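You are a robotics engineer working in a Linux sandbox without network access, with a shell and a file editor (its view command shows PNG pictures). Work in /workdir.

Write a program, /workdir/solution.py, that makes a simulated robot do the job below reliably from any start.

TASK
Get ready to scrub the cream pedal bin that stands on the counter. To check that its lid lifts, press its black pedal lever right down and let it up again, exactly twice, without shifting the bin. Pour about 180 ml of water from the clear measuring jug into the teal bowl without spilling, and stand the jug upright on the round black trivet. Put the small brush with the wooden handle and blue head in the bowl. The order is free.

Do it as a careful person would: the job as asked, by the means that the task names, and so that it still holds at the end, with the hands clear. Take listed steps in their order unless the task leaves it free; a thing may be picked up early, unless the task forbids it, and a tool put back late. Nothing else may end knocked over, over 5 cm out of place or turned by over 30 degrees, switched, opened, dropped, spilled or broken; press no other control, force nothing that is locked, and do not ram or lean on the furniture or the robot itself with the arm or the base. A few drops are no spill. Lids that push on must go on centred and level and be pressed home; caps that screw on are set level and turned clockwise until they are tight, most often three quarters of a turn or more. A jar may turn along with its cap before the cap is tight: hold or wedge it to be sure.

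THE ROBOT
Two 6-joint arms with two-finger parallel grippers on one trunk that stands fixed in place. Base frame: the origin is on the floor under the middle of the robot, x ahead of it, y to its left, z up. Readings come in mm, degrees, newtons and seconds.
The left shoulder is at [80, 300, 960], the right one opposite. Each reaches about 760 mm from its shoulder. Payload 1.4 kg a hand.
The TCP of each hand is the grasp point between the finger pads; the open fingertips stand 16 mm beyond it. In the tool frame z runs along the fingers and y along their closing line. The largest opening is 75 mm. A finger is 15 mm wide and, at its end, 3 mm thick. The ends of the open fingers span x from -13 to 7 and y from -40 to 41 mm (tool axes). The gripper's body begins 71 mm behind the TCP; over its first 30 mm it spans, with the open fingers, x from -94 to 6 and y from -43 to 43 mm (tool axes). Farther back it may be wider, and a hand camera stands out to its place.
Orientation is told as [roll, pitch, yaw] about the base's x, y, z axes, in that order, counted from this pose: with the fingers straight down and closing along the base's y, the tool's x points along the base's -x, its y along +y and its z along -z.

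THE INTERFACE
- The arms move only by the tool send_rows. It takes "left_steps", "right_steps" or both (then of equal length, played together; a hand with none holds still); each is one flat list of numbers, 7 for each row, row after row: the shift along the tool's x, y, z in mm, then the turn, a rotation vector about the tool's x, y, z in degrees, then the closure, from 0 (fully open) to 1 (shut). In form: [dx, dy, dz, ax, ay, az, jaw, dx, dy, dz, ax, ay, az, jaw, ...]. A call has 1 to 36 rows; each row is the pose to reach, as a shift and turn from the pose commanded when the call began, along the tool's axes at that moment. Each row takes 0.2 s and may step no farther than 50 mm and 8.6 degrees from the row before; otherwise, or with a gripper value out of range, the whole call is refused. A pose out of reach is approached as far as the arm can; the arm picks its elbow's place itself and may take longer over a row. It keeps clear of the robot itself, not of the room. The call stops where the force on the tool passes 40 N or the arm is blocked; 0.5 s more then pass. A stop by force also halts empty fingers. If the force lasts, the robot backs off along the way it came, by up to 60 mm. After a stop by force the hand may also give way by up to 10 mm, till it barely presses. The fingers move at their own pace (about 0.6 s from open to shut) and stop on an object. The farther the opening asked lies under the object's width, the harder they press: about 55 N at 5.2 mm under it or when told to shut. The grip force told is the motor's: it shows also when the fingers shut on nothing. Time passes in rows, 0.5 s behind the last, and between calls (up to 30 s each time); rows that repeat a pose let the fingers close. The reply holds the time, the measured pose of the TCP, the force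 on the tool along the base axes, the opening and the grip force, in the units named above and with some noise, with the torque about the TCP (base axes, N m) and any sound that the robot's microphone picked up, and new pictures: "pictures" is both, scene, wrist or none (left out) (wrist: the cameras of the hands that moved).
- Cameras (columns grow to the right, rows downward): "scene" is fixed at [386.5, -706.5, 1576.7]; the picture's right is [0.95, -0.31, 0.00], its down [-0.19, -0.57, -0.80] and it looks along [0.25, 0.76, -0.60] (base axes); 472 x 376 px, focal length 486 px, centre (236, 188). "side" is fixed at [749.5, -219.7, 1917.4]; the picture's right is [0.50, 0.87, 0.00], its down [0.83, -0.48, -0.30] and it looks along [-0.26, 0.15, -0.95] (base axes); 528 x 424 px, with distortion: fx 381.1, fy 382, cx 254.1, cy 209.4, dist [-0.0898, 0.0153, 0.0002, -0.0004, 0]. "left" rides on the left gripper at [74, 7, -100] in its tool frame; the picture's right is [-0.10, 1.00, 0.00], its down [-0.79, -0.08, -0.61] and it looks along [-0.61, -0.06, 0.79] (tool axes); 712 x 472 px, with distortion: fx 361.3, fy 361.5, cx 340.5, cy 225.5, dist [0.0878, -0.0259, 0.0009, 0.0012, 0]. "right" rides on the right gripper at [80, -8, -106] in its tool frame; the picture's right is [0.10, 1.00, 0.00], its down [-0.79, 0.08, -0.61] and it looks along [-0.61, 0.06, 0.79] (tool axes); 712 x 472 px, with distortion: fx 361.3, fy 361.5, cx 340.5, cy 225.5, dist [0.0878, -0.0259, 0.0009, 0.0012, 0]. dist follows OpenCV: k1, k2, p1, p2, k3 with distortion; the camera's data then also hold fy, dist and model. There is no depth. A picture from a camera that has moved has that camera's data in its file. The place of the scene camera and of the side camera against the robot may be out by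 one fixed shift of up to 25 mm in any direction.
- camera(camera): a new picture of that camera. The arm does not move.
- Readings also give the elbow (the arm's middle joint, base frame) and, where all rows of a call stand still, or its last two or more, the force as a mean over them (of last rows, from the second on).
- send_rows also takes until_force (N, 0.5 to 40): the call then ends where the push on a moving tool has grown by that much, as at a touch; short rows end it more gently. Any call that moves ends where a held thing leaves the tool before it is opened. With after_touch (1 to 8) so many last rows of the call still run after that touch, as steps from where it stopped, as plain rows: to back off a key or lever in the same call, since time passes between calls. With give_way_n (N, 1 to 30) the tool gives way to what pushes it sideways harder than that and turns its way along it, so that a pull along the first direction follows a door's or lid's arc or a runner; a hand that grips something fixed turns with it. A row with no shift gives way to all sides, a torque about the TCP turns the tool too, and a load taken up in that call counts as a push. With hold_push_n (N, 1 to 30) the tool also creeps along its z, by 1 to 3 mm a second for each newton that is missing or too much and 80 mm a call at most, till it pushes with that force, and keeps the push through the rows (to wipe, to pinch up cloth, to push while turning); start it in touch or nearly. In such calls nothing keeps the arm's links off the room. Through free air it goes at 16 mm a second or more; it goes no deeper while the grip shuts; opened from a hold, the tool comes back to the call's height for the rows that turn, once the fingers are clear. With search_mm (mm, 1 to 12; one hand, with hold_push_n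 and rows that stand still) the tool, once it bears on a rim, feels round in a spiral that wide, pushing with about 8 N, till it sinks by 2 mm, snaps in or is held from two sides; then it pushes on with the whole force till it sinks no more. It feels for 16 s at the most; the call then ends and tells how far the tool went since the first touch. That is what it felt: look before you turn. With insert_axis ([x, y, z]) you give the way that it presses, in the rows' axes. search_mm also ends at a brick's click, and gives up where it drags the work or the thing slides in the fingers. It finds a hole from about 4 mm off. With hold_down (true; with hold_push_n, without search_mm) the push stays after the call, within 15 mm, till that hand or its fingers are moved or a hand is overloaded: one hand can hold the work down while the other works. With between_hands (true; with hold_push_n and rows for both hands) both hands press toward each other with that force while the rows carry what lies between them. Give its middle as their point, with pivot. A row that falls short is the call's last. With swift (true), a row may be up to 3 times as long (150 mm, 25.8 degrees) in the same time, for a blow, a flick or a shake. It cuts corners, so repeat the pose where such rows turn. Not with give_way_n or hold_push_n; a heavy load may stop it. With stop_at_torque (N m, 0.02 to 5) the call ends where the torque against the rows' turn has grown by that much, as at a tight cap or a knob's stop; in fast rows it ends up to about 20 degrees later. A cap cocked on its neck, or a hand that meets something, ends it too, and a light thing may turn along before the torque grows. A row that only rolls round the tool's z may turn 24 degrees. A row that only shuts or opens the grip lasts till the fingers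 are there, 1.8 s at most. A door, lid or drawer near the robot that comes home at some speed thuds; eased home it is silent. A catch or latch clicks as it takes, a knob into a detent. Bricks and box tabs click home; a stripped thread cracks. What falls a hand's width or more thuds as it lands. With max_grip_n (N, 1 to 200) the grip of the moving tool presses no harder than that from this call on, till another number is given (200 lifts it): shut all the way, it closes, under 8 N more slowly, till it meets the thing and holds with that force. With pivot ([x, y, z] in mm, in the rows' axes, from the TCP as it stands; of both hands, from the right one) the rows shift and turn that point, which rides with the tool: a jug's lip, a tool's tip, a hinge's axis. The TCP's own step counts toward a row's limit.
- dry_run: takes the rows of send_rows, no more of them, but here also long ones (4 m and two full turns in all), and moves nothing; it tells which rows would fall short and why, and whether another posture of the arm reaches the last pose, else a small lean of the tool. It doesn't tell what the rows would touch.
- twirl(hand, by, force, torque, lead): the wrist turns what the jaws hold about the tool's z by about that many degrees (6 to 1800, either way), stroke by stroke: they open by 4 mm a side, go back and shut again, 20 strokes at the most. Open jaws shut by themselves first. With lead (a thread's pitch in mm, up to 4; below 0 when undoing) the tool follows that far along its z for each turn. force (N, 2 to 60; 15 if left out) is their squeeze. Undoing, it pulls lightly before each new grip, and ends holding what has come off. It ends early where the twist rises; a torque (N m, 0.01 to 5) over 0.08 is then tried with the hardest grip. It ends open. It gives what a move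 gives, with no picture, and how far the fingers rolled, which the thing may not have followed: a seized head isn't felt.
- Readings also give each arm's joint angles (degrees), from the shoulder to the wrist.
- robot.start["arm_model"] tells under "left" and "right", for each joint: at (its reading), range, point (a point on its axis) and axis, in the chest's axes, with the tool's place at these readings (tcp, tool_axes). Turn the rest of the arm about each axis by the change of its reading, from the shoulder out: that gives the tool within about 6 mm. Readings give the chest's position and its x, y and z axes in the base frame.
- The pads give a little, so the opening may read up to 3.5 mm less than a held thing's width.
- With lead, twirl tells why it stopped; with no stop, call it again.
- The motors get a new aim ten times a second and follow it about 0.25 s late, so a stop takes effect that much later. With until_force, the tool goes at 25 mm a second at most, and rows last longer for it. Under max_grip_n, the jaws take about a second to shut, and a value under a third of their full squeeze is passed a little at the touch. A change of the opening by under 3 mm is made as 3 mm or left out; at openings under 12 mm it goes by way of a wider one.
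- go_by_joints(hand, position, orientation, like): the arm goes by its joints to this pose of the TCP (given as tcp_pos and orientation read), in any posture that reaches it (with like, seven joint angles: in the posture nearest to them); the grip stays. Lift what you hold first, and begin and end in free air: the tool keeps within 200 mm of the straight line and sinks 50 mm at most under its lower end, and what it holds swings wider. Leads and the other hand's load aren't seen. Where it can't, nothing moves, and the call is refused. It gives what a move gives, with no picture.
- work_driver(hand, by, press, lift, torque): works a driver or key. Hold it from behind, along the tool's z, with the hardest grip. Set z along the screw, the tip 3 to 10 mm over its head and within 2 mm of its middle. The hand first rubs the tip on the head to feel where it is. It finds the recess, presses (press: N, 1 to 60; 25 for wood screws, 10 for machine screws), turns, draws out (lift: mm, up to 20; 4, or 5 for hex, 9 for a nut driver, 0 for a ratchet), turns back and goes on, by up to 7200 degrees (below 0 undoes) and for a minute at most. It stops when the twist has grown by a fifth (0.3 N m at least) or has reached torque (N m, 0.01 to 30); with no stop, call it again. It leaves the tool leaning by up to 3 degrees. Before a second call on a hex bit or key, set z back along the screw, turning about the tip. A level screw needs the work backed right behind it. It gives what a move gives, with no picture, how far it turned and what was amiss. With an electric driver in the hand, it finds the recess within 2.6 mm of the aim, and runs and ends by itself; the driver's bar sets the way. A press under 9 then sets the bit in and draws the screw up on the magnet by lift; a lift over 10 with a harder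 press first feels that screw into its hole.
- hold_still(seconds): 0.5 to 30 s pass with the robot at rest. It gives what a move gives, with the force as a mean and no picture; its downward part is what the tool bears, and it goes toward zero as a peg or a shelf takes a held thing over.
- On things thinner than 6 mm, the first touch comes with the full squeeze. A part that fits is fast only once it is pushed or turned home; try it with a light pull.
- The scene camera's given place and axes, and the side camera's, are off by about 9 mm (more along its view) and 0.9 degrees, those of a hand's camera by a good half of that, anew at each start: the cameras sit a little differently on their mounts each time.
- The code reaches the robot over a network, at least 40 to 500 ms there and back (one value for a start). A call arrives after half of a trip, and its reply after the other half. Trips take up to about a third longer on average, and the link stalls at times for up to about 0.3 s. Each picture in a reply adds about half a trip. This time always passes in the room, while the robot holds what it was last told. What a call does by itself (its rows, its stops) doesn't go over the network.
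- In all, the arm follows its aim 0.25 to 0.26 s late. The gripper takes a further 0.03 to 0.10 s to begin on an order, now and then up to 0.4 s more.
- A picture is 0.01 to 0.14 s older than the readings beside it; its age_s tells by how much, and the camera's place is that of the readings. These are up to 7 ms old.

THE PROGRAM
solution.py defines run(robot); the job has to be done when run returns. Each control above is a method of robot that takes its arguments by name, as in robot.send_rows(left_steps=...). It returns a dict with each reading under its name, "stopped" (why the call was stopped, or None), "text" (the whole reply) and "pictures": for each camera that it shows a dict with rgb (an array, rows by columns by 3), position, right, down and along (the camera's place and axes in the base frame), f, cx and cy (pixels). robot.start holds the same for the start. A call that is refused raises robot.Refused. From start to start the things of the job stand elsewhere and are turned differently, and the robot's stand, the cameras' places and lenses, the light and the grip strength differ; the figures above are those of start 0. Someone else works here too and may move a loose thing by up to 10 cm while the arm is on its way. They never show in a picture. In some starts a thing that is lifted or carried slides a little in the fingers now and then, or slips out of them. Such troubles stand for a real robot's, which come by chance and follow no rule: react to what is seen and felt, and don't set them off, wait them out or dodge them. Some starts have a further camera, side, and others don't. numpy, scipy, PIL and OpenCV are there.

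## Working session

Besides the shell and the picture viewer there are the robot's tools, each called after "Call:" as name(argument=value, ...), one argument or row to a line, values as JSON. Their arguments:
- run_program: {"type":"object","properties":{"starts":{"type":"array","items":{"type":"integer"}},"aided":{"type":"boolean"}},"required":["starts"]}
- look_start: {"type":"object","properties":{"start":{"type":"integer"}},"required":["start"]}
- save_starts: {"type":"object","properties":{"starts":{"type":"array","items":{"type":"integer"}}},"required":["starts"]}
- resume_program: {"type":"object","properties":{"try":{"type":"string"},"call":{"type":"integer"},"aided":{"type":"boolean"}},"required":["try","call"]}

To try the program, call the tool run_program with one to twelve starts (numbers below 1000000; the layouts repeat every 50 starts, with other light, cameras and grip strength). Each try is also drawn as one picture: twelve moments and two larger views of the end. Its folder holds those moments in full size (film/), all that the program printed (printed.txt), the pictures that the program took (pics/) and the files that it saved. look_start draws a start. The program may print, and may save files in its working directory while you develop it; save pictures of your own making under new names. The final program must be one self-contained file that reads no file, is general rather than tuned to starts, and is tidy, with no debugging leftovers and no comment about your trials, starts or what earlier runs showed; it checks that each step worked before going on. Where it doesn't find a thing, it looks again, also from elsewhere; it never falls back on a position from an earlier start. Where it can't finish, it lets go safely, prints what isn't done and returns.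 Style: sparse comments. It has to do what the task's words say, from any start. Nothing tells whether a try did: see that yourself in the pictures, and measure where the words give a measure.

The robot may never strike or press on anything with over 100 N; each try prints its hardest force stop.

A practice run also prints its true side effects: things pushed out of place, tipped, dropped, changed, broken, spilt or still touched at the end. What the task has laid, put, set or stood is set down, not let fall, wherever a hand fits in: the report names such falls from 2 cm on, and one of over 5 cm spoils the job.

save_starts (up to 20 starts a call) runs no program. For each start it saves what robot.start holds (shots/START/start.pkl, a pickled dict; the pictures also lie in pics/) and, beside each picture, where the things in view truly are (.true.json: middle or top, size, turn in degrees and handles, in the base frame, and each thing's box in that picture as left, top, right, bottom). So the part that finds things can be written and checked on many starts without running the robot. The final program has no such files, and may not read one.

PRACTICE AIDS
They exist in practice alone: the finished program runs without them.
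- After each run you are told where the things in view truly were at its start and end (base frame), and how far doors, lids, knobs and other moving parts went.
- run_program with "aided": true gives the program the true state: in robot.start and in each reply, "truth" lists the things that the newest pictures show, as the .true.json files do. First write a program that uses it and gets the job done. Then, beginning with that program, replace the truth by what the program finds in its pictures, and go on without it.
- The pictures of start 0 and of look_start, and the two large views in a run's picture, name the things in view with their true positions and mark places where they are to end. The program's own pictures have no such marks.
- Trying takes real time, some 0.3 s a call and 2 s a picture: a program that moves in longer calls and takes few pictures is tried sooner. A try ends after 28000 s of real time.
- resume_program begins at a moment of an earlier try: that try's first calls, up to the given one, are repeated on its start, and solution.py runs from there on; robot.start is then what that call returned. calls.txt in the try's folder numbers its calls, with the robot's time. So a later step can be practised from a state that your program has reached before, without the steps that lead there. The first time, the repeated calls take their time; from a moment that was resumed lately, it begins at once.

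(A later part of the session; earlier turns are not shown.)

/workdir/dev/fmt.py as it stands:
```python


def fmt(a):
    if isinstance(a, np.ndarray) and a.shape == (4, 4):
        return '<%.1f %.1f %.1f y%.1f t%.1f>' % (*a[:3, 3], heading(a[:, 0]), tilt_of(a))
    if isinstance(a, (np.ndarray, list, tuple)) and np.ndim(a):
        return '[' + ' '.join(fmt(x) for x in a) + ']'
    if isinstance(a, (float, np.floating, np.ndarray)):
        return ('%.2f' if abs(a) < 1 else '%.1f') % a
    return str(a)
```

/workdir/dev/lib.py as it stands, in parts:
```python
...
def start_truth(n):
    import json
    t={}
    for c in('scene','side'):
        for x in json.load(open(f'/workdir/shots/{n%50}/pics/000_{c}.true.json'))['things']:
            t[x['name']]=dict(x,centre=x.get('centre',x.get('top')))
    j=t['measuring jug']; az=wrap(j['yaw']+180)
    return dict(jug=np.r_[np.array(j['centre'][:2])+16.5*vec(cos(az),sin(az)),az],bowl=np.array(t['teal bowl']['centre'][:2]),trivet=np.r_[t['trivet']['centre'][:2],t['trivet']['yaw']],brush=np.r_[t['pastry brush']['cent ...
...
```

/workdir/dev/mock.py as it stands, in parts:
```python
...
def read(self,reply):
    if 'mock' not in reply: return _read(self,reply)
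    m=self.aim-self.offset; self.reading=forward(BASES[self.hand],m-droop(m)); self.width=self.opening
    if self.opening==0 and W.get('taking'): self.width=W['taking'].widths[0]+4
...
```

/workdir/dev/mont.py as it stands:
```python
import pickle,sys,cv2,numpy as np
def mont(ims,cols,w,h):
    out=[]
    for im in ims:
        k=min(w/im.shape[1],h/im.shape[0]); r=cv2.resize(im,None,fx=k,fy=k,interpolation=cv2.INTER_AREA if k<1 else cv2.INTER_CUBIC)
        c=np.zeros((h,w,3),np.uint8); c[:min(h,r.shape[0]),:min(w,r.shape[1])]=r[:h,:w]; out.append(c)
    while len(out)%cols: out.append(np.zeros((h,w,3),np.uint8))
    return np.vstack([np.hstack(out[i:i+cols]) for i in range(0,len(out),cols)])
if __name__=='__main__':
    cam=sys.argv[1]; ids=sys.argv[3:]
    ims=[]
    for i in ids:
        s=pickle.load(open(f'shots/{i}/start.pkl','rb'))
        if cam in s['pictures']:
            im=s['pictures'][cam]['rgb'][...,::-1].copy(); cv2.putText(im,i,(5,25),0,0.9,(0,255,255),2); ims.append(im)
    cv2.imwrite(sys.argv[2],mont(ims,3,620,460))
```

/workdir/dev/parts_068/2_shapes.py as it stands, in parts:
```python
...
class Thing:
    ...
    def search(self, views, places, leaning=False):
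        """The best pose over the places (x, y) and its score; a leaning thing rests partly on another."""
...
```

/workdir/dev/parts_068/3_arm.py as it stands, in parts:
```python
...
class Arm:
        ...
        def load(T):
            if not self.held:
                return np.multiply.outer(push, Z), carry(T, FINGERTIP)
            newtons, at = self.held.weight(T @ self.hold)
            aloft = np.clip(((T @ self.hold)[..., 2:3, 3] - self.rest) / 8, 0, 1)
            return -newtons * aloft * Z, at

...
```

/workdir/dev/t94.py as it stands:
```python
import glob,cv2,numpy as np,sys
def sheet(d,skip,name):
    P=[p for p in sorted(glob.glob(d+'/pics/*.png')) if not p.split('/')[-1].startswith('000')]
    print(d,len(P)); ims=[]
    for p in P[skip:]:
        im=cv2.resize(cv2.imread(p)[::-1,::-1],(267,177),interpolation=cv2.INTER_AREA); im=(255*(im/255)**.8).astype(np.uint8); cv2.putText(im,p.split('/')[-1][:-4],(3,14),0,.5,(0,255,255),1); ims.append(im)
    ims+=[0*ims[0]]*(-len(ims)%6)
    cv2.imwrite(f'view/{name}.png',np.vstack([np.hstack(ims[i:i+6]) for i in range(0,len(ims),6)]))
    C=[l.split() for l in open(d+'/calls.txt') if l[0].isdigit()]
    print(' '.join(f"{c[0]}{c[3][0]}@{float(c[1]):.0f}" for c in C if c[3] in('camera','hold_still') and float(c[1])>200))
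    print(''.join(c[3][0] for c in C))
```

```bash
cd /workdir && cat dev/build.sh dev/final.py; ls dev | tr '\n' ' '; cat dev/s.py; ls runs/069_start742 runs/069_start742/pics | head -30
```

```text
cd /workdir/dev; cat parts/*.py $1 fmt.py spy.py > ../solution.py; python -c "import sys; sys.path.insert(0,'..'); sys.dont_write_bytecode=True; import solution"
import glob,re,ast,collections
parts=[re.sub(r'(?m)^ *note\(.*\n','',open(f).read()).strip('\n') for f in sorted(glob.glob('/workdir/dev/parts/*.py'))]
s='\n\n\n'.join(parts)+'\n'; t=ast.parse(s); open('/workdir/solution.py','w').write(s)
words=collections.Counter(re.findall(r'[A-Za-z_]\w*',re.sub(r'""".*?"""|#.*?\n','',s,flags=re.S)))
names={n.name for n in ast.walk(t) if isinstance(n,(ast.FunctionDef,ast.ClassDef))}|{n.id for n in ast.walk(t) if isinstance(n,ast.Name) and isinstance(n.ctx,ast.Store)}|{n.attr for n in ast.walk(t) if isinstance(n,ast.Attribute) and isinstance(n.ctx,ast.Store)}
print('once:',[n for n in names if words[n]<2])
for f in ast.walk(t):
    if isinstance(f,ast.FunctionDef):
        st={n.id for n in ast.walk(f) if isinstance(n,ast.Name) and isinstance(n.ctx,ast.Store)}|{a.arg for a in f.args.args}; ld={n.id for n in ast.walk(f) if isinstance(n,ast.Name) and isinstance(n.ctx,ast.Load)}
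        if st-ld-{'_','self'}: print('unused',f.name,st-ld-{'_','self'})
print(len(s.splitlines()),'lines; long:',[(i+1,len(l)) for i,l in enumerate(s.splitlines()) if len(l)>120], re.findall(r'note\(|truth|open\(|pickle',s))
import re,sys,glob,os
for d in sorted(sum((glob.glob('/workdir/runs/'+a+'*') for a in sys.argv[1:]),[])):
    N=open(d+'/notes.txt').read(); S={}
    for m in re.finditer(r'^\S+ (survey|find|confirm|hold) (\w+) <.*?> (\S+)',N,re.M): S.setdefault(m[1][0]+m[2],[]).append(float(m[3]))
    w=re.findall(r'\d water (\w)\w+ (\S+) \S+ (\S+)',N)
    print('==',os.path.basename(d),' '.join(f'{a}{float(b):.0f}({c[1:]})' for a,b,c in w),'tilts',*[f'{a}/{b}' for a,b in re.findall(r'tilt jug <.*? t(\S+)>.*?(?:TRUE<.* t(\d+)>)? *$',N,re.M)],'bear',*[f'{float(z):.0f}' for z in re.findall(r'bear .*?\] \[\S+ \S+ (\S+)\]',N)],'low:',*[f'{k}{min(v)}' for k,v in S.items() if min(v)<.29],*re.findall(r'cpu.*',N))
    L=N.splitlines()
    for i,l in enumerate(L):
        if re.search('TROUBLE|STOPPED|REFUSED|SOUND',l): print('    ',l[:140])
        if 'SLID' in l: print('     SLID',re.sub(r'<.*?> ','',L[i-1],count=1)[:130])
    print(open(d+'/printed.txt').read()[-600:],end='')
runs/069_start742:
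calls.txt
film
film.png
pics
printed.txt
solution.py

runs/069_start742/pics:
000_left.json
000_left.png
000_right.json
000_right.png
000_scene.json
000_scene.png
000_side.json
000_side.png
005_left.json
005_left.png
007_left.json
007_left.png
010_left.json
010_left.png
012_left.json
012_left.png
014_left.json
014_left.png
018_right.json
018_right.png
020_right.json
```

```bash
cd /workdir; cat dev/mock4.py; echo ------; cat dev/mock3.py | head -50; echo -----; cat dev/replay.py; echo ----; cat dev/spy.py dev/fmt.py; cat dev/ed.py; cat runs/069_start742/pics/204_left.json
```

```text
import sys
A=sys.argv; sys.argv=['x']; __name__='m'
exec(open('/workdir/dev/mock.py').read())
C=dict(jug=Jug,bowl=Bowl,trivet=Trivet,brush=Brush,bin=Bin)
sol=lambda k,T:np.array([(*carry(T,(x,y,0))[:2],rad) for x,y,rad,h in C[k].solids])
bad=0
for seed in eval(A[1]):
    r=np.random.default_rng(seed); n=24; world(n,0); name=A[2]; b=W['bowl'][:3,3]
    oth=np.concatenate([sol(k,W[k])*(vec(1,1,.7) if {k,name}=={'bowl','brush'} else 1) for k in C if k!=name])
    for i in range(9999):
        a=r.uniform(0,360); d=r.uniform(40,100)*vec(cos(a),sin(a),0); T=pose(d)@W[name]; s=sol(name,T)
        if (cdist(s[:,:2],oth[:,:2])-s[:,2:]-oth[:,2]).min()>0 and (s[:,0]-s[:,2]).min()>b[0]-(200 if name=='brush' else 180) and (s[:,0]+s[:,2]).max()<b[0]+185: W[name]=T; break
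    TRACE.clear(); out=[]; _print=print; print=lambda *a:a[0].startswith('The bowl') or out.append(a[0])
    try: run(MockRobot(n))
    except Exception: out.append(traceback.format_exc()[-600:])
    print=_print
    tr={l for l in TRACE if l.startswith('TROUBLE')}; bad+=bool(out)
    if out or tr or len(A)>3: print(seed,n,b[:2].astype(int),d[:2].astype(int),*sorted({l[5:48] for l in TRACE if l.startswith('take_'+name)}),*(out[:1] or tr),flush=True)
print('bad',bad)
------
import sys
A=sys.argv; sys.argv=['x']; __name__='m'
exec(open('/workdir/dev/mock.py').read())
C=dict(jug=Jug,bowl=Bowl,trivet=Trivet,brush=Brush,bin=Bin)
sol=lambda k,T:np.array([(*carry(T,(x,y,0))[:2],rad) for x,y,rad,h in C[k].solids])
bad=0
for seed in eval(A[1]):
    r=np.random.default_rng(seed); n=int(r.integers(30)); world(n,0); name=A[2]; b=W['bowl'][:3,3]
    oth=np.concatenate([sol(k,W[k])*(vec(1,1,.7) if {k,name}=={'bowl','brush'} else 1) for k in C if k!=name])
    for i in range(9999):
        a=r.uniform(0,360); d=r.uniform(40,100)*vec(cos(a),sin(a),0); T=pose(d)@W[name]; s=sol(name,T)
        if (cdist(s[:,:2],oth[:,:2])-s[:,2:]-oth[:,2]).min()>0 and (s[:,0]-s[:,2]).min()>b[0]-(200 if name=='brush' else 180) and (s[:,0]+s[:,2]).max()<b[0]+185: W[name]=T; break
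    TRACE.clear(); out=[]; _print=print; print=lambda *a:a[0].startswith('The bowl') or out.append(a[0])
    try: run(MockRobot(n))
    except Exception: out.append(traceback.format_exc()[-600:])
    print=_print
    tr={l for l in TRACE if l.startswith('TROUBLE')}; bad+=bool(out)
    if out or tr or len(A)>3: print(seed,n,b[:2].astype(int),d[:2].astype(int),*sorted({l[5:48] for l in TRACE if l.startswith('take_'+name)}),*(out[:1] or tr),flush=True)
print('bad',bad)
-----
import sys, pickle, glob, json, resource, time, re, os
import numpy as np, cv2
sys.dont_write_bytecode=True
run=sys.argv[1]; n=int(run.split('start')[1])
lp=f'/tmp/{run}.log.pkl'
if not os.path.exists(lp):
    pickle.dump(pickle.load(open(f'/workdir/runs/{run}/views.pkl','rb'))[1],open(lp,'wb')); os.execv(sys.executable,[sys.executable]+sys.argv)
L=pickle.load(open(lp,'rb'))
P=[p for p in sorted(glob.glob(f'/workdir/runs/{run}/pics/*.png')) if '/000_' not in p]
G={}
exec(open('/workdir/dev/fmt.py').read(),G)
last=[0]
def note(*a):
    m=resource.getrusage(0).ru_maxrss//1024
    if m>last[0]+10: print(a[:2] if isinstance(a[1],str) else a[0], m,'MB'); last[0]=m
    if a[0] in('TROUBLE','SLID'): print(a)
G['note']=lambda *a: note(*a,''); G['pedal']=lambda a:0
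for f in sorted(glob.glob(sys.argv[2] if len(sys.argv)>2 else '/workdir/dev/parts/*.py')): exec(compile(open(f).read(),f,'exec'),G)
class R:
    class Refused(Exception): pass
    start=pickle.load(open(f'/workdir/shots/{n}/start.pkl','rb')); i=0
    def __getattr__(s,name):
        def f(**kw):
            if name=='camera':
                while L[s.i][0]!='camera': s.i+=1
            elif s.i>=len(L) or L[s.i][0]=='camera': return next(l[2] for l in L[s.i-1::-1] if l[0]!='camera')
            c,k,r=L[s.i]; s.i+=1
            if name=='camera':
                p=P.pop(0); d=json.load(open(p[:-3]+'json')); d['rgb']=cv2.imread(p)[...,::-1]; r=dict(r,pictures={kw['camera']:d})
            return r
        return f
note('start','')
r=R()
try: G['run'](r)
finally: print('calls',r.i,'of',len(L),'cpu',round(time.process_time()),'peak',resource.getrusage(0).ru_maxrss//1024)
----


# ---- dev only
import pickle, time, traceback
VIEWS = []; LOG = []; TAG = ['']
NAMES = {'jug': 'measuring jug', 'bowl': 'teal bowl', 'brush': 'pastry brush', 'trivet': 'trivet', 'bin': 'pedal bin'}
def true_of(name):
    for x in (LOG[-1][2].get('truth') or []) if LOG else []:
        if x['name'] == NAMES[name] and 'centre' in x:
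            c, yaw = np.array(x['centre']), x['yaw']
            if name == 'jug' and x['tilt'] < 10: yaw = wrap(yaw + 180); c = c + vec(16.5 * cos(yaw), 16.5 * sin(yaw), -72)
            if name == 'brush': c = c + 74 * vec(cos(yaw) * cos(x['tilt']), sin(yaw) * cos(x['tilt']), -sin(x['tilt'])) - 5.5 * Z
            return 'TRUE<%.0f %.0f %.0f y%.0f t%.0f>' % (*c, yaw, x['tilt'])
    return ''
def note(*a):
    if a[0] == 'STEP': TAG[0] = a[1].split()[0]
    t = true_of(a[1]) if len(a) > 1 and isinstance(a[1], str) and a[1] in NAMES and a[0] not in ('look_at', 'water') else ''
    with open('notes.txt', 'a') as f: print('%d/%d' % (len(LOG), len(VIEWS) - 1), *map(fmt, a), t, file=f)
def pedal(arm):
    return [x.get('now') for x in LOG[-1][2].get('truth') or [] if x['name'] == 'pedal']
_picture = Arm.picture
def _pic(self):
    v = _picture(self); v.tag = TAG[0]; v.n = len(LOG); v.truth = LOG[-1][2].get('truth'); v.hold = self.hold; v.mount = self.mount; VIEWS.append(v); return v
Arm.picture = _pic
_play = Arm.play
def _pl(self, way, push=0.0):
    try: _play(self, way, push)
    finally: LOG[-1][1].update(hand=self.hand, aim=self.aim, q=self.q, trim=self.trim, sense=self.sense, base=self.base, held=self.held and self.held.name, hold=self.hold)
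Arm.play = _pl
class Spy:
    def __init__(s, robot): s.r = robot; s.start = robot.start; s.Refused = robot.Refused
    def __getattr__(s, n):
        def f(**kw):
            r = getattr(s.r, n)(**kw); LOG.append((n, {k: v for k, v in kw.items() if 'steps' not in k}, {k: v for k, v in r.items() if k != 'pictures'}))
            if r.get('sound'): note('SOUND', r['sound'])
            if r.get('stopped'): note('STOPPED', r['stopped'])
            return r
        return f
_run = run
def run(robot):
    t = time.process_time()
    try: _run(Spy(robot))
    finally:
        pickle.dump(([dict({k: x for k, x in v.__dict__.items() if k not in ('arm', 'blurred', 'edges', 'features', 'free', 'tints', 'redness')}, hand=v.arm.hand, free=v.free > 0) for v in VIEWS], LOG), open('views.pkl', 'wb'))
        note('cpu', round(time.process_time() - t), 'time', LOG[-1][2].get('t'))


def fmt(a):
    if isinstance(a, np.ndarray) and a.shape == (4, 4):
        return '<%.1f %.1f %.1f y%.1f t%.1f>' % (*a[:3, 3], heading(a[:, 0]), tilt_of(a))
    if isinstance(a, (np.ndarray, list, tuple)) and np.ndim(a):
        return '[' + ' '.join(fmt(x) for x in a) + ']'
    if isinstance(a, (float, np.floating, np.ndarray)):
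        return ('%.2f' if abs(a) < 1 else '%.1f') % a
    return str(a)
class F:
    def __init__(s,n):
        import glob; s.p=glob.glob(f'/workdir/dev/parts/{n}_*.py')[0]; s.s=open(s.p).read()
    def r(s,a,b):
        assert s.s.count(a)==1,(s.s.count(a),a); s.s=s.s.replace(a,b); open(s.p,'w').write(s.s); return s
    def span(s,a,b,new):
        assert s.s.count(a)==1,(s.s.count(a),a); i=s.s.index(a); j=s.s.index(b,i+1) if b else len(s.s); s.s=s.s[:i]+new+s.s[j:]; open(s.p,'w').write(s.s); return s
{"position": [360.0, -58.1, 971.1], "right": [0.4135, 0.908, 0.0675], "down": [-0.2123, 0.024, 0.9769], "along": [0.8855, -0.4183, 0.2027], "f": 361.3, "cx": 340.5, "cy": 225.5, "fy": 361.5, "dist": [0.0878, -0.0259, 0.0009, 0.0012, 0], "model": "radial", "age_s": 0.093}
```

```bash
cd /workdir && ls shots | tr '\n' ' '; ls runs | tr '\n' ' '; nproc; free -g | head -2
```

```text
0 1 10 105 108 11 12 13 14 15 16 17 18 19 2 20 21 22 23 24 25 26 27 28 29 3 30 31 32 33 34 35 4 5 50 51 53 54 55 58 6 61 67 7 8 9 003_start0 004_start0 004_start2 004_start5 004_start8 005_start0 006_start0 007_start0 008_start0 008_start2 008_start24 008_start26 008_start27 008_start8 009_start2 010_start2 011_start2 012_start1 013_start0 013_start8 014_start0 014_start8 015_start8 016_start8 017_start8 018_start8 019_start17 019_start24 019_start26 019_start5 020_start102 020_start26 020_start29 020_start55 021_start103 021_start26 021_start58 021_start77 028_start17 028_start26 028_start58 028_start77 029_start50 029_start51 029_start53 029_start54 029_start56 029_start57 029_start59 029_start60 030_start50 030_start51 030_start53 030_start56 030_start57 030_start60 031_start61 031_start62 031_start63 031_start64 031_start65 031_start66 031_start68 031_start69 032_start105 032_start108 032_start118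 032_start124 032_start70 032_start71 032_start72 032_start73 033_start105 034_start155 034_start158 034_start67 034_start74 034_start75 034_start76 034_start78 034_start79 035_start100 035_start102 035_start104 035_start111 035_start174 035_start208 036_start1 037_start1 038_start113 038_start117 038_start126 038_start127 038_start129 038_start153 038_start205 038_start224 039_start101 039_start103 039_start106 039_start107 039_start109 039_start110 039_start111 039_start112 040_start150 040_start151 040_start152 040_start154 040_start162 040_start177 040_start208 040_start255 041_start162 041_start250 041_start252 041_start253 041_start258 041_start261 041_start274 041_start276 042_start300 042_start302 042_start311 042_start324 043_start274 044_start351 044_start354 044_start355 044_start356 044_start364 044_start366 044_start367 044_start372 045_start30 045_start31 045_start32 045_start33 045_start34 045_start35 046_start33 047_start33 048_start30 048_start80 050_start130 050_start180 050_start30 050_start33 050_start455 050_start458 050_start476 050_start83 051_start458 052_start458 053_start503 053_start511 053_start517 053_start524 053_start527 053_start531 053_start533 053_start534 054_start601 054_start605 054_start608 054_start612 054_start619 054_start626 054_start629 054_start632 055_start608 056_start650 056_start655 056_start658 056_start677 056_start679 056_start683 057_start36 057_start37 057_start38 057_start39 057_start40 058_start41 058_start42 058_start43 058_start44 058_start45 059_start46 059_start47 059_start48 059_start49 060_start49 061_start49 062_start39 063_start40 064_start40 065_start40 066_start40 067_start687 067_start690 068_start687 068_start690 069_start708 069_start730 069_start733 069_start737 069_start740 069_start742 2
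               total        used        free      shared  buff/cache   available
Mem:               3           0           3           0           0           3
```

```bash
cd /workdir && cat dev/mock.py; python - <<'E'
import json,glob
for n in range(36):
    T={}
    for f in glob.glob(f'shots/{n}/pics/*.true.json'):
        d=json.load(open(f)); d=d if isinstance(d,list) else d.get('things',d)
        for x in d: T.setdefault(x['name'],x)
    b=T['teal bowl']['centre']; r=T['pastry brush']; 
    if abs(r['yaw'])>1: print(n,[round(v) for v in b[:2]],[round(r['centre'][i]-b[i]) for i in (0,1)],round(r['yaw']))
E
```

```text
exec(open("/workdir/dev/lib.py").read())
import traceback
W={}; TRACE=[]
class MockRobot:
    class Refused(Exception): pass
    def __init__(s,n): s.start=pickle.load(open(f'/workdir/shots/{n}/start.pkl','rb'))
    def send_rows(s,**k):
        (n,rows),=k.items(); r=np.array(rows).reshape(-1,7); assert len(r)<=36 and 0<=r[0,6]<=1
        P=np.r_[np.eye(4)[None],pose(r[:,:3],r[:,3:6])]; D=inv(P[:-1])@P[1:]; assert norm(D[:,:3,3],axis=1).max()<50 and norm(turn_of(D),axis=1).max()<8.6
        W['rows']+=len(r); return dict(stopped=None,mock=1,text='')
    def go_by_joints(s,**k): return dict(stopped=None,mock=1,text='')
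    hold_still=go_by_joints
_read=Arm.read
def read(self,reply):
    if 'mock' not in reply: return _read(self,reply)
    m=self.aim-self.offset; self.reading=forward(BASES[self.hand],m-droop(m)); self.width=self.opening
    if self.opening==0 and W.get('taking'): self.width=W['taking'].widths[0]+4
Arm.read=read
_take=Job.take
def take(self,arm,thing,*a): W['taking']=thing; _take(self,arm,thing,*a)
Job.take=take
_put=Job.put
def put(self,arm,T): W[arm.held.name]=T; _put(self,arm,T)
Job.put=put
def look(self,arm,anchored=True):
    v=View.__new__(View); v.T=arm.T@arm.mount; return v
Scene.look=look
Thing.search=lambda s,*a,**k:(W[s.name],.4)
Thing.refine=lambda s,v,T,*a,**k:((T if a else W[s.name]),.4)
Thing.evidence=lambda s,v,T,*a,**k:-norm((T-W[s.name])[...,:3,3],axis=-1)[...,None]*np.ones(2)
Job.check_hold=lambda s,*a:False
Jug.water=lambda s,*a:250.
def bw(s,*a): return W['levels'].pop(0) if W['levels'] else 180.
Bowl.water=bw
def survey(self):
    for arm in self.arms:
        p,yaw,lean,roll=SURVEY[0]; arm.move(pose((-10,0,max(0,COUNTER+55-arm.T[2,3])))@arm.T,tool(p*vec(1,arm.side,1),yaw,lean,roll))
        v=View(self.robot.start['pictures'][arm.hand]); v.joints,v.width=arm.joints,75; arm.adopt(v); arm.blank=v
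    for t in self.things: t.T=W[t.name]
    self.edge=W["bin"][0,3]-255-25
Scene.survey=survey
def note(*a): TRACE.append(' '.join(map(fmt,a)))
def pedal(a): return ''
def world(n,seed):
    t=start_truth(n); W.clear(); W.update(rows=0,levels=[130.] if seed>9 else [],jug=standing(*t['jug']),bowl=standing(*t['bowl']),trivet=standing(*t['trivet']),bin=standing(*t['bin']),brush=standing(*t['brush'])@pose(74*X))
    if not seed: return ''
    if seed>=100:
        W['levels']=[]; d=pose(vec(seed//1000*10,seed%1000-500,0)-vec(*t['bowl'],0))
        for k in('jug','bowl','trivet','brush','bin'): W[k]=d@W[k]
        return ''
    r=np.random.default_rng(seed*100+n); C=dict(jug=Jug,bowl=Bowl,trivet=Trivet,brush=Brush,bin=Bin); name=['jug','bowl','trivet','brush'][seed%4]
    sol=lambda k,T:np.array([(*carry(T,(x,y,0))[:2],rad) for x,y,rad,h in C[k].solids])
    oth=np.concatenate([sol(k,W[k]) for k in C if k!=name])
    for i in range(999):
        a=r.uniform(0,360); d=r.uniform(40,100)*vec(cos(a),sin(a),0); T=pose(d)@W[name]; s=sol(name,T)
        if (cdist(s[:,:2],oth[:,:2])-s[:,2:]-oth[:,2]).min()>0 and (s[:,0]-s[:,2]).min()>t['bowl'][0]-(200 if name=='brush' else 180) and (s[:,0]+s[:,2]).max()<t['bowl'][0]+185: W[name]=T; return f'{name}{d[:2].round()}'
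    return 'none'
if __name__=='__main__':
  for seed in eval(sys.argv[2]):
    for n in eval(sys.argv[1]):
        try: w=world(n,seed)
        except KeyError: continue
        TRACE.clear(); t=time.time(); out=[]; _print=print; print=lambda *a:a[0].startswith('The bowl') or out.append(a[0])
        try: run(MockRobot(n))
        except Exception: out.append(traceback.format_exc()[-600:])
        print=_print
        tr=[l for l in TRACE if l.startswith('TROUBLE')]; shown=min([float(l.split()[3]) for l in TRACE if l.startswith('look_at')]); rt=max(int(l.split()[2]) for l in TRACE if l.startswith('route'))
        if out or tr or len(sys.argv)>3: print(n,seed,w,sorted({l[:42] for l in TRACE if l.startswith(('take_','lay '))}),{l.split()[-1] for l in TRACE if l.startswith(('pour ','stand '))},'%.0fs'%(time.time()-t),W['rows'],'shown',shown,'route',rt,sorted(set(tr)),[o for o in out if 'Not done' not in o])
        if sys.argv[-1]=='v': print('\n'.join(TRACE))
3 [630, 30] [-71, -118] -3
24 [580, -20] [-128, -2] -83
```

Call:
save_starts(
  starts=[36,37,38,39,40,41,42,43,44,45,46,47,48,49],
)

```text
shots/36: start.pkl, pics/000_scene.true.json, pics/000_right.true.json, pics/000_left.true.json, pics/000_side.true.json
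shots/37: start.pkl, pics/000_scene.true.json, pics/000_right.true.json, pics/000_left.true.json, pics/000_side.true.json
shots/38: start.pkl, pics/000_scene.true.json, pics/000_right.true.json, pics/000_left.true.json, pics/000_side.true.json
shots/39: start.pkl, pics/000_scene.true.json, pics/000_right.true.json, pics/000_left.true.json, pics/000_side.true.json
shots/40: start.pkl, pics/000_scene.true.json, pics/000_right.true.json, pics/000_left.true.json, pics/000_side.true.json
shots/41: start.pkl, pics/000_scene.true.json, pics/000_right.true.json, pics/000_left.true.json, pics/000_side.true.json
shots/42: start.pkl, pics/000_scene.true.json, pics/000_right.true.json, pics/000_left.true.json, pics/000_side.true.json
shots/43: start.pkl, pics/000_scene.true.json, pics/000_right.true.json, pics/000_left.true.json, pics/000_side.true.json
shots/44: start.pkl, pics/000_scene.true.json, pics/000_right.true.json, pics/000_left.true.json, pics/000_side.true.json
shots/45: start.pkl, pics/000_scene.true.json, pics/000_right.true.json, pics/000_left.true.json, pics/000_side.true.json
shots/46: start.pkl, pics/000_scene.true.json, pics/000_right.true.json, pics/000_left.true.json, pics/000_side.true.json
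shots/47: start.pkl, pics/000_scene.true.json, pics/000_right.true.json, pics/000_left.true.json, pics/000_side.true.json
shots/48: start.pkl, pics/000_scene.true.json, pics/000_right.true.json, pics/000_left.true.json, pics/000_side.true.json
shots/49: start.pkl, pics/000_scene.true.json, pics/000_right.true.json, pics/000_left.true.json, pics/000_side.true.json
```

```bash
cd /workdir && grep -n "def start_truth" -A16 dev/lib.py; cat > dev/t95.py <<'E'
import sys
A=sys.argv; sys.argv=['x']; __name__='m'
exec(open('/workdir/dev/mock.py').read())
for n in range(50):
    try: t=start_truth(n)
    except Exception as e: print(n,'err',e); continue
    b=np.array(t['bowl'][:2]); r=t.get('brush')
    if r is None or abs(r[2])>1 or norm(np.array(r[:2])-b-(-80,-78))>3: print(n,b,r and (np.array(r[:2])-b).round(),r and round(r[2]))
E
python dev/t95.py; python dev/mock.py "[42]" "[0]" v | grep -v "route\|look_at\|bear\|confirm\|find\|tilt"; python - <<'E'
import sys; sys.path.insert(0,'dev')
from t94 import sheet
sheet('runs/058_start42',34,'s42')
E
```

```text
25:def start_truth(n):
26-    import json
27-    t={}
28-    for c in('scene','side'):
29-        for x in json.load(open(f'/workdir/shots/{n%50}/pics/000_{c}.true.json'))['things']:
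30-            t[x['name']]=dict(x,centre=x.get('centre',x.get('top')))
31-    j=t['measuring jug']; az=wrap(j['yaw']+180)
32-    return dict(jug=np.r_[np.array(j['centre'][:2])+16.5*vec(cos(az),sin(az)),az],bowl=np.array(t['teal bowl']['centre'][:2]),trivet=np.r_[t['trivet']['centre'][:2],t['trivet']['yaw']],brush=np.r_[t['pastry brush']['centre'][:2],t['pastry brush']['yaw']],bin=np.array(t['pedal']['centre'][:2])+[150,0])
33-def rect(v,P):
34-    uv=np.clip(v.project(P),-9,9999).astype(np.float32); return cv2.remap(v.rgb[...,::-1].copy(),uv[...,0],uv[...,1],cv2.INTER_CUBIC)
35-def dots(im,uv,col=(0,255,255),k=1):
36-    for u in np.clip(((uv.reshape(-1,2)+.5)*k-.5),-5000,5000): cv2.circle(im,(int(u[0]*16),int(u[1]*16)),12,col,-1,cv2.LINE_AA,4)
37-def crop(v,pts,w=620,h=410,draw=True,pad=12,gamma=0.75,extra=None):
38-    uv=v.project(pts.reshape(-1,3)); lo=np.clip(uv.min(0)-pad,0,[690,450]); hi=np.clip(uv.max(0)+pad,lo+20,[711,471]); k=min(w/(hi-lo)[0],h/(hi-lo)[1]); c=(lo+hi)/2
39-    A=np.array([[-k,0,w/2+k*c[0]],[0,-k,h/2+k*c[1]]]); im=cv2.warpAffine((255*(v.rgb[...,::-1]/255)**gamma).astype(np.uint8),A,(w,h),flags=cv2.INTER_CUBIC)
40-    if draw: dots(im,uv@A[:,:2].T+A[:,2])
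41-    if extra is not None: dots(im,v.project(extra.reshape(-1,3))@A[:,:2].T+A[:,2],(0,0,255))
STEP any of the job
STEP pressing the pedal twice
approach bin <720.0 250.0 915.0 y0.0 t0.0>
approach bin <720.0 250.0 915.0 y0.0 t0.0>
STEP pouring 180 ml into the bowl
take_jug right 68.0 -1.0 17.7 7.7
take_jug right 73.0 -1.0 11.2 2.0
take_jug right 78.0 -1.0 5.1 -6.1
approach jug <730.0 -148.5 915.0 y90.0 t0.0>
approach jug <730.0 -148.5 915.0 y90.0 t0.0>
gripped jug 9 <-96.0 9.0 81.0 y90.0 t112.0>
pour <-0.0 -0.0 0.0 y110.0 t0.0> 29.0
STEP standing the jug on the trivet
stand <9.0 0.0 933.0 y110.0 t0.0> 50.0
put jug <544.0 -296.0 933.0 y110.0 t0.0> <544.0 -296.0 931.0 y110.0 t0.0>
left in jug 250.0 70.0
STEP getting the bowl's level to 180 ml
STEP putting the brush in the bowl
in bowl brush <470.4 -99.3 915.0 y158.0 t0.0> [2.6 -194.8 12.0]
take_brush left 45 32.4 -65.0 60.0 0.00
approach brush <470.4 -99.3 915.0 y158.0 t0.0>
approach brush <470.4 -99.3 915.0 y158.0 t0.0>
gripped brush 15 <-53.6 -0.0 10.9 y-0.0 t120.0>
lift 14.0
lay <612.4 40.2 967.1 y150.0 t9.0> 3.0
put brush <612.4 40.2 967.1 y150.0 t9.0> <612.4 40.2 965.1 y150.0 t9.0>
in bowl brush <612.4 40.2 967.1 y150.0 t9.0> [-36.3 21.0 60.8]
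STEP clearing the hands
runs/058_start42 47
86c@204 94c@213 96c@216 114c@234 118c@240 136h@262 138h@269 139h@274 144c@289 148c@297 150c@302 151c@305 158c@326 160c@331 162c@337 164c@340 165c@342 167c@346 169c@350 171c@353 177c@366 182c@373 189c@388 192c@395 194c@397 204c@419 206c@425 208c@430 210c@433
ssscscscscscsscscscscscsscscssscssssscssssssssssssssscscscscssscsscsssssgggggggggggcscgggggggcscgggggggggggggggggcgggcggggggggggggggggghshhsssscssscsccsssssscscscsccscscscssssscsssscsssssscsscscssssssssscscscscssTraceback (most recent call last):
  File "/workdir/dev/t95.py", line 8, in <module>
    if r is None or abs(r[2])>1 or norm(np.array(r[:2])-b-(-80,-78))>3: print(n,b,r and (np.array(r[:2])-b).round(),r and round(r[2]))
                                                                                  ^^^^^^^^^^^^^^^^^^^^^^^^^^^^^^^^^
ValueError: The truth value of an array with more than one element is ambiguous. Use a.any() or a.all()
```

View /workdir/view/s42.png

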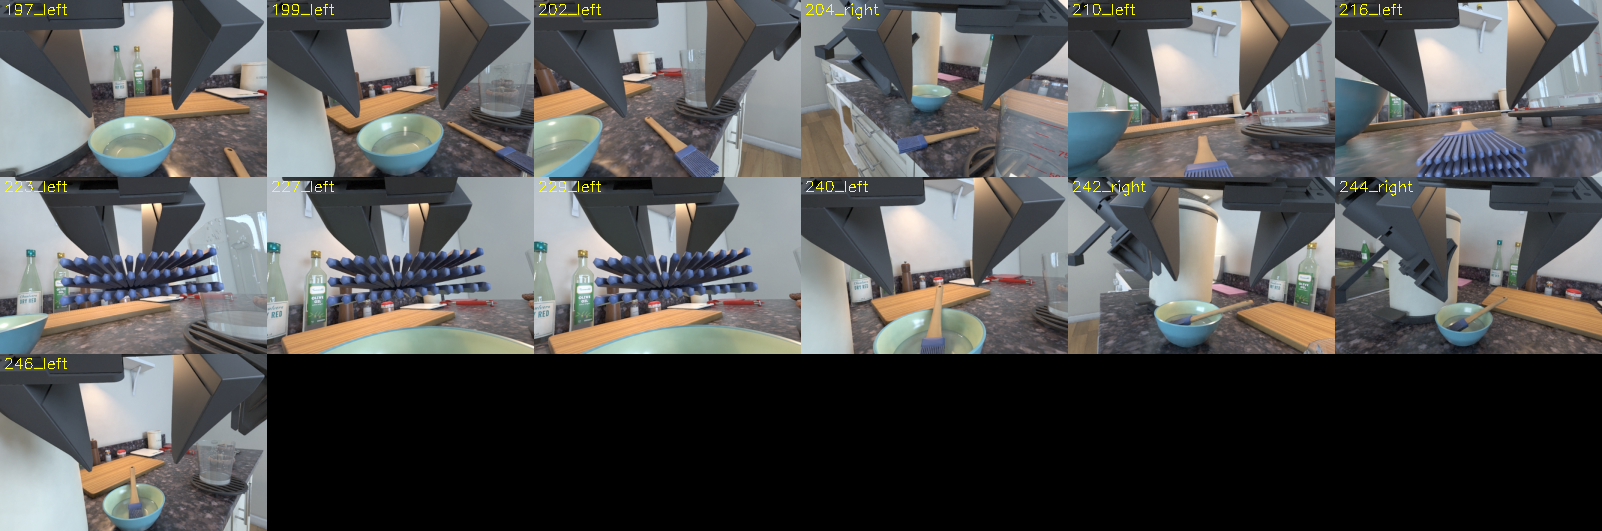

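```bash
cd /workdir && cat > dev/t95.py <<'E'
import sys
A=sys.argv; sys.argv=['x']; __name__='m'
exec(open('/workdir/dev/mock.py').read())
import collections
C=collections.defaultdict(list)
for n in range(50):
    try: t=start_truth(n)
    except Exception as e: print(n,'err',e); continue
    b=t['bowl'][:2]; r=t['brush']; C[tuple(b.round().astype(int).tolist())].append(n)
    if abs(r[2])>1 or norm(r[:2]-b-(-80,-78))>3: print(n,b,(r[:2]-b).round(),round(r[2]))
for k in sorted(C): print(k,C[k])
print('jug yaw other:',[(n,round(start_truth(n)['jug'][2])) for n in sum(C.values(),[]) if abs(start_truth(n)['jug'][2]-90)>3])
E
python dev/t95.py; python - <<'E'
import glob,re,collections
R=collections.defaultdict(list)
for f in sorted(glob.glob('/workdir/runs/0[456]*/notes.txt')):
    L=open(f).read().splitlines()
    for i,l in enumerate(L):
        if ' take_brush ' in l:
            w=l.split(); s=[re.search(r'> (\S+) (\S+)',m).groups() for m in L[i+1:i+12] if ' confirm brush' in m][:3]
            if len(w)>7: R[(float(w[6]))].append(f.split('/')[3].replace('_start',':')+' '+w[5]+' '+'/'.join(a[1:] for a,b in s))
for k in sorted(R): print(k,len(R[k]),R[k][:8])
E
```

```text
3 [630.  30.] [ -71. -118.] -3
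24 [580. -20.] [-128.   -2.] -83
42 [630.  30.] [ -91. -157.] 158
45 [580. -20.] [ -85. -160.] -153
(480, -20) [27]
(530, -70) [38]
(530, -20) [16, 41]
(530, 30) [2, 7, 8, 9, 10, 14, 18, 19, 22, 23, 25, 28, 32, 43, 44, 48]
(580, -20) [4, 24, 34, 35, 37, 45]
(580, 30) [20]
(580, 80) [11, 12, 33]
(630, -70) [39]
(630, -20) [0, 13]
(630, 30) [1, 3, 5, 6, 15, 17, 21, 29, 31, 36, 42, 46, 47, 49]
(630, 130) [26]
(680, -20) [30, 40]
jug yaw other: [(0, 84), (3, 95), (5, -83), (17, 85), (8, -91), (22, 85), (35, 97), (37, -103), (33, -93)]
30.0 3 ['050:33 -135.0 .43/.43', '050:458 -135.0 .42/.41', '050:83 -135.0 .42/.42']
35.0 1 ['050:476 -135.0 .43/.40']
40.0 6 ['044:364 -135.0 .42/.20/.36', '044:366 -135.0 .43/.06/.39', '053:527 -135.0 .43/.41', '053:534 -150.0 .43/.41', '054:619 -135.0 .42/.15/.38', '054:632 -135.0 .41/.40']
45.0 17 ['044:354 -135.0 .43/.41', '044:355 -135.0 .43/.41', '044:364 -150.0 .43/.41', '044:366 -162.0 .43/.40', '044:372 -135.0 .42/.40', '050:455 -135.0 .41/.38', '053:511 -135.0 .41/.40', '053:524 -150.0 .43/.41']
46.2 6 ['042:302 -135.0 .42/.40', '042:302 -135.0 .42/.39', '042:311 -135.0 .41/.39', '042:324 -150.0 .35/.34', '042:324 -150.0 .18/.38', '042:324 -135.0 .34/.34']
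50.0 1 ['053:517 -150.0 .42/.38']
55.0 7 ['044:351 -135.0 .41/.35', '044:356 -135.0 .40/.35', '044:367 -162.0 .38/.30', '053:503 -135.0 .40/.31', '054:601 -135.0 .39/.36', '054:605 -135.0 .39/.34', '054:629 -135.0 .42/.37']
55.9 1 ['042:300 -135.0 .39/.31']
60.0 7 ['048:30 -135.0 .36/.28', '048:30 -135.0 .34/.29', '048:80 -135.0 .41/.28', '050:130 -135.0 .36/.28', '050:180 -135.0 .38/.28', '050:30 -135.0 .38/.29', '050:30 -135.0 .34/.28']
```

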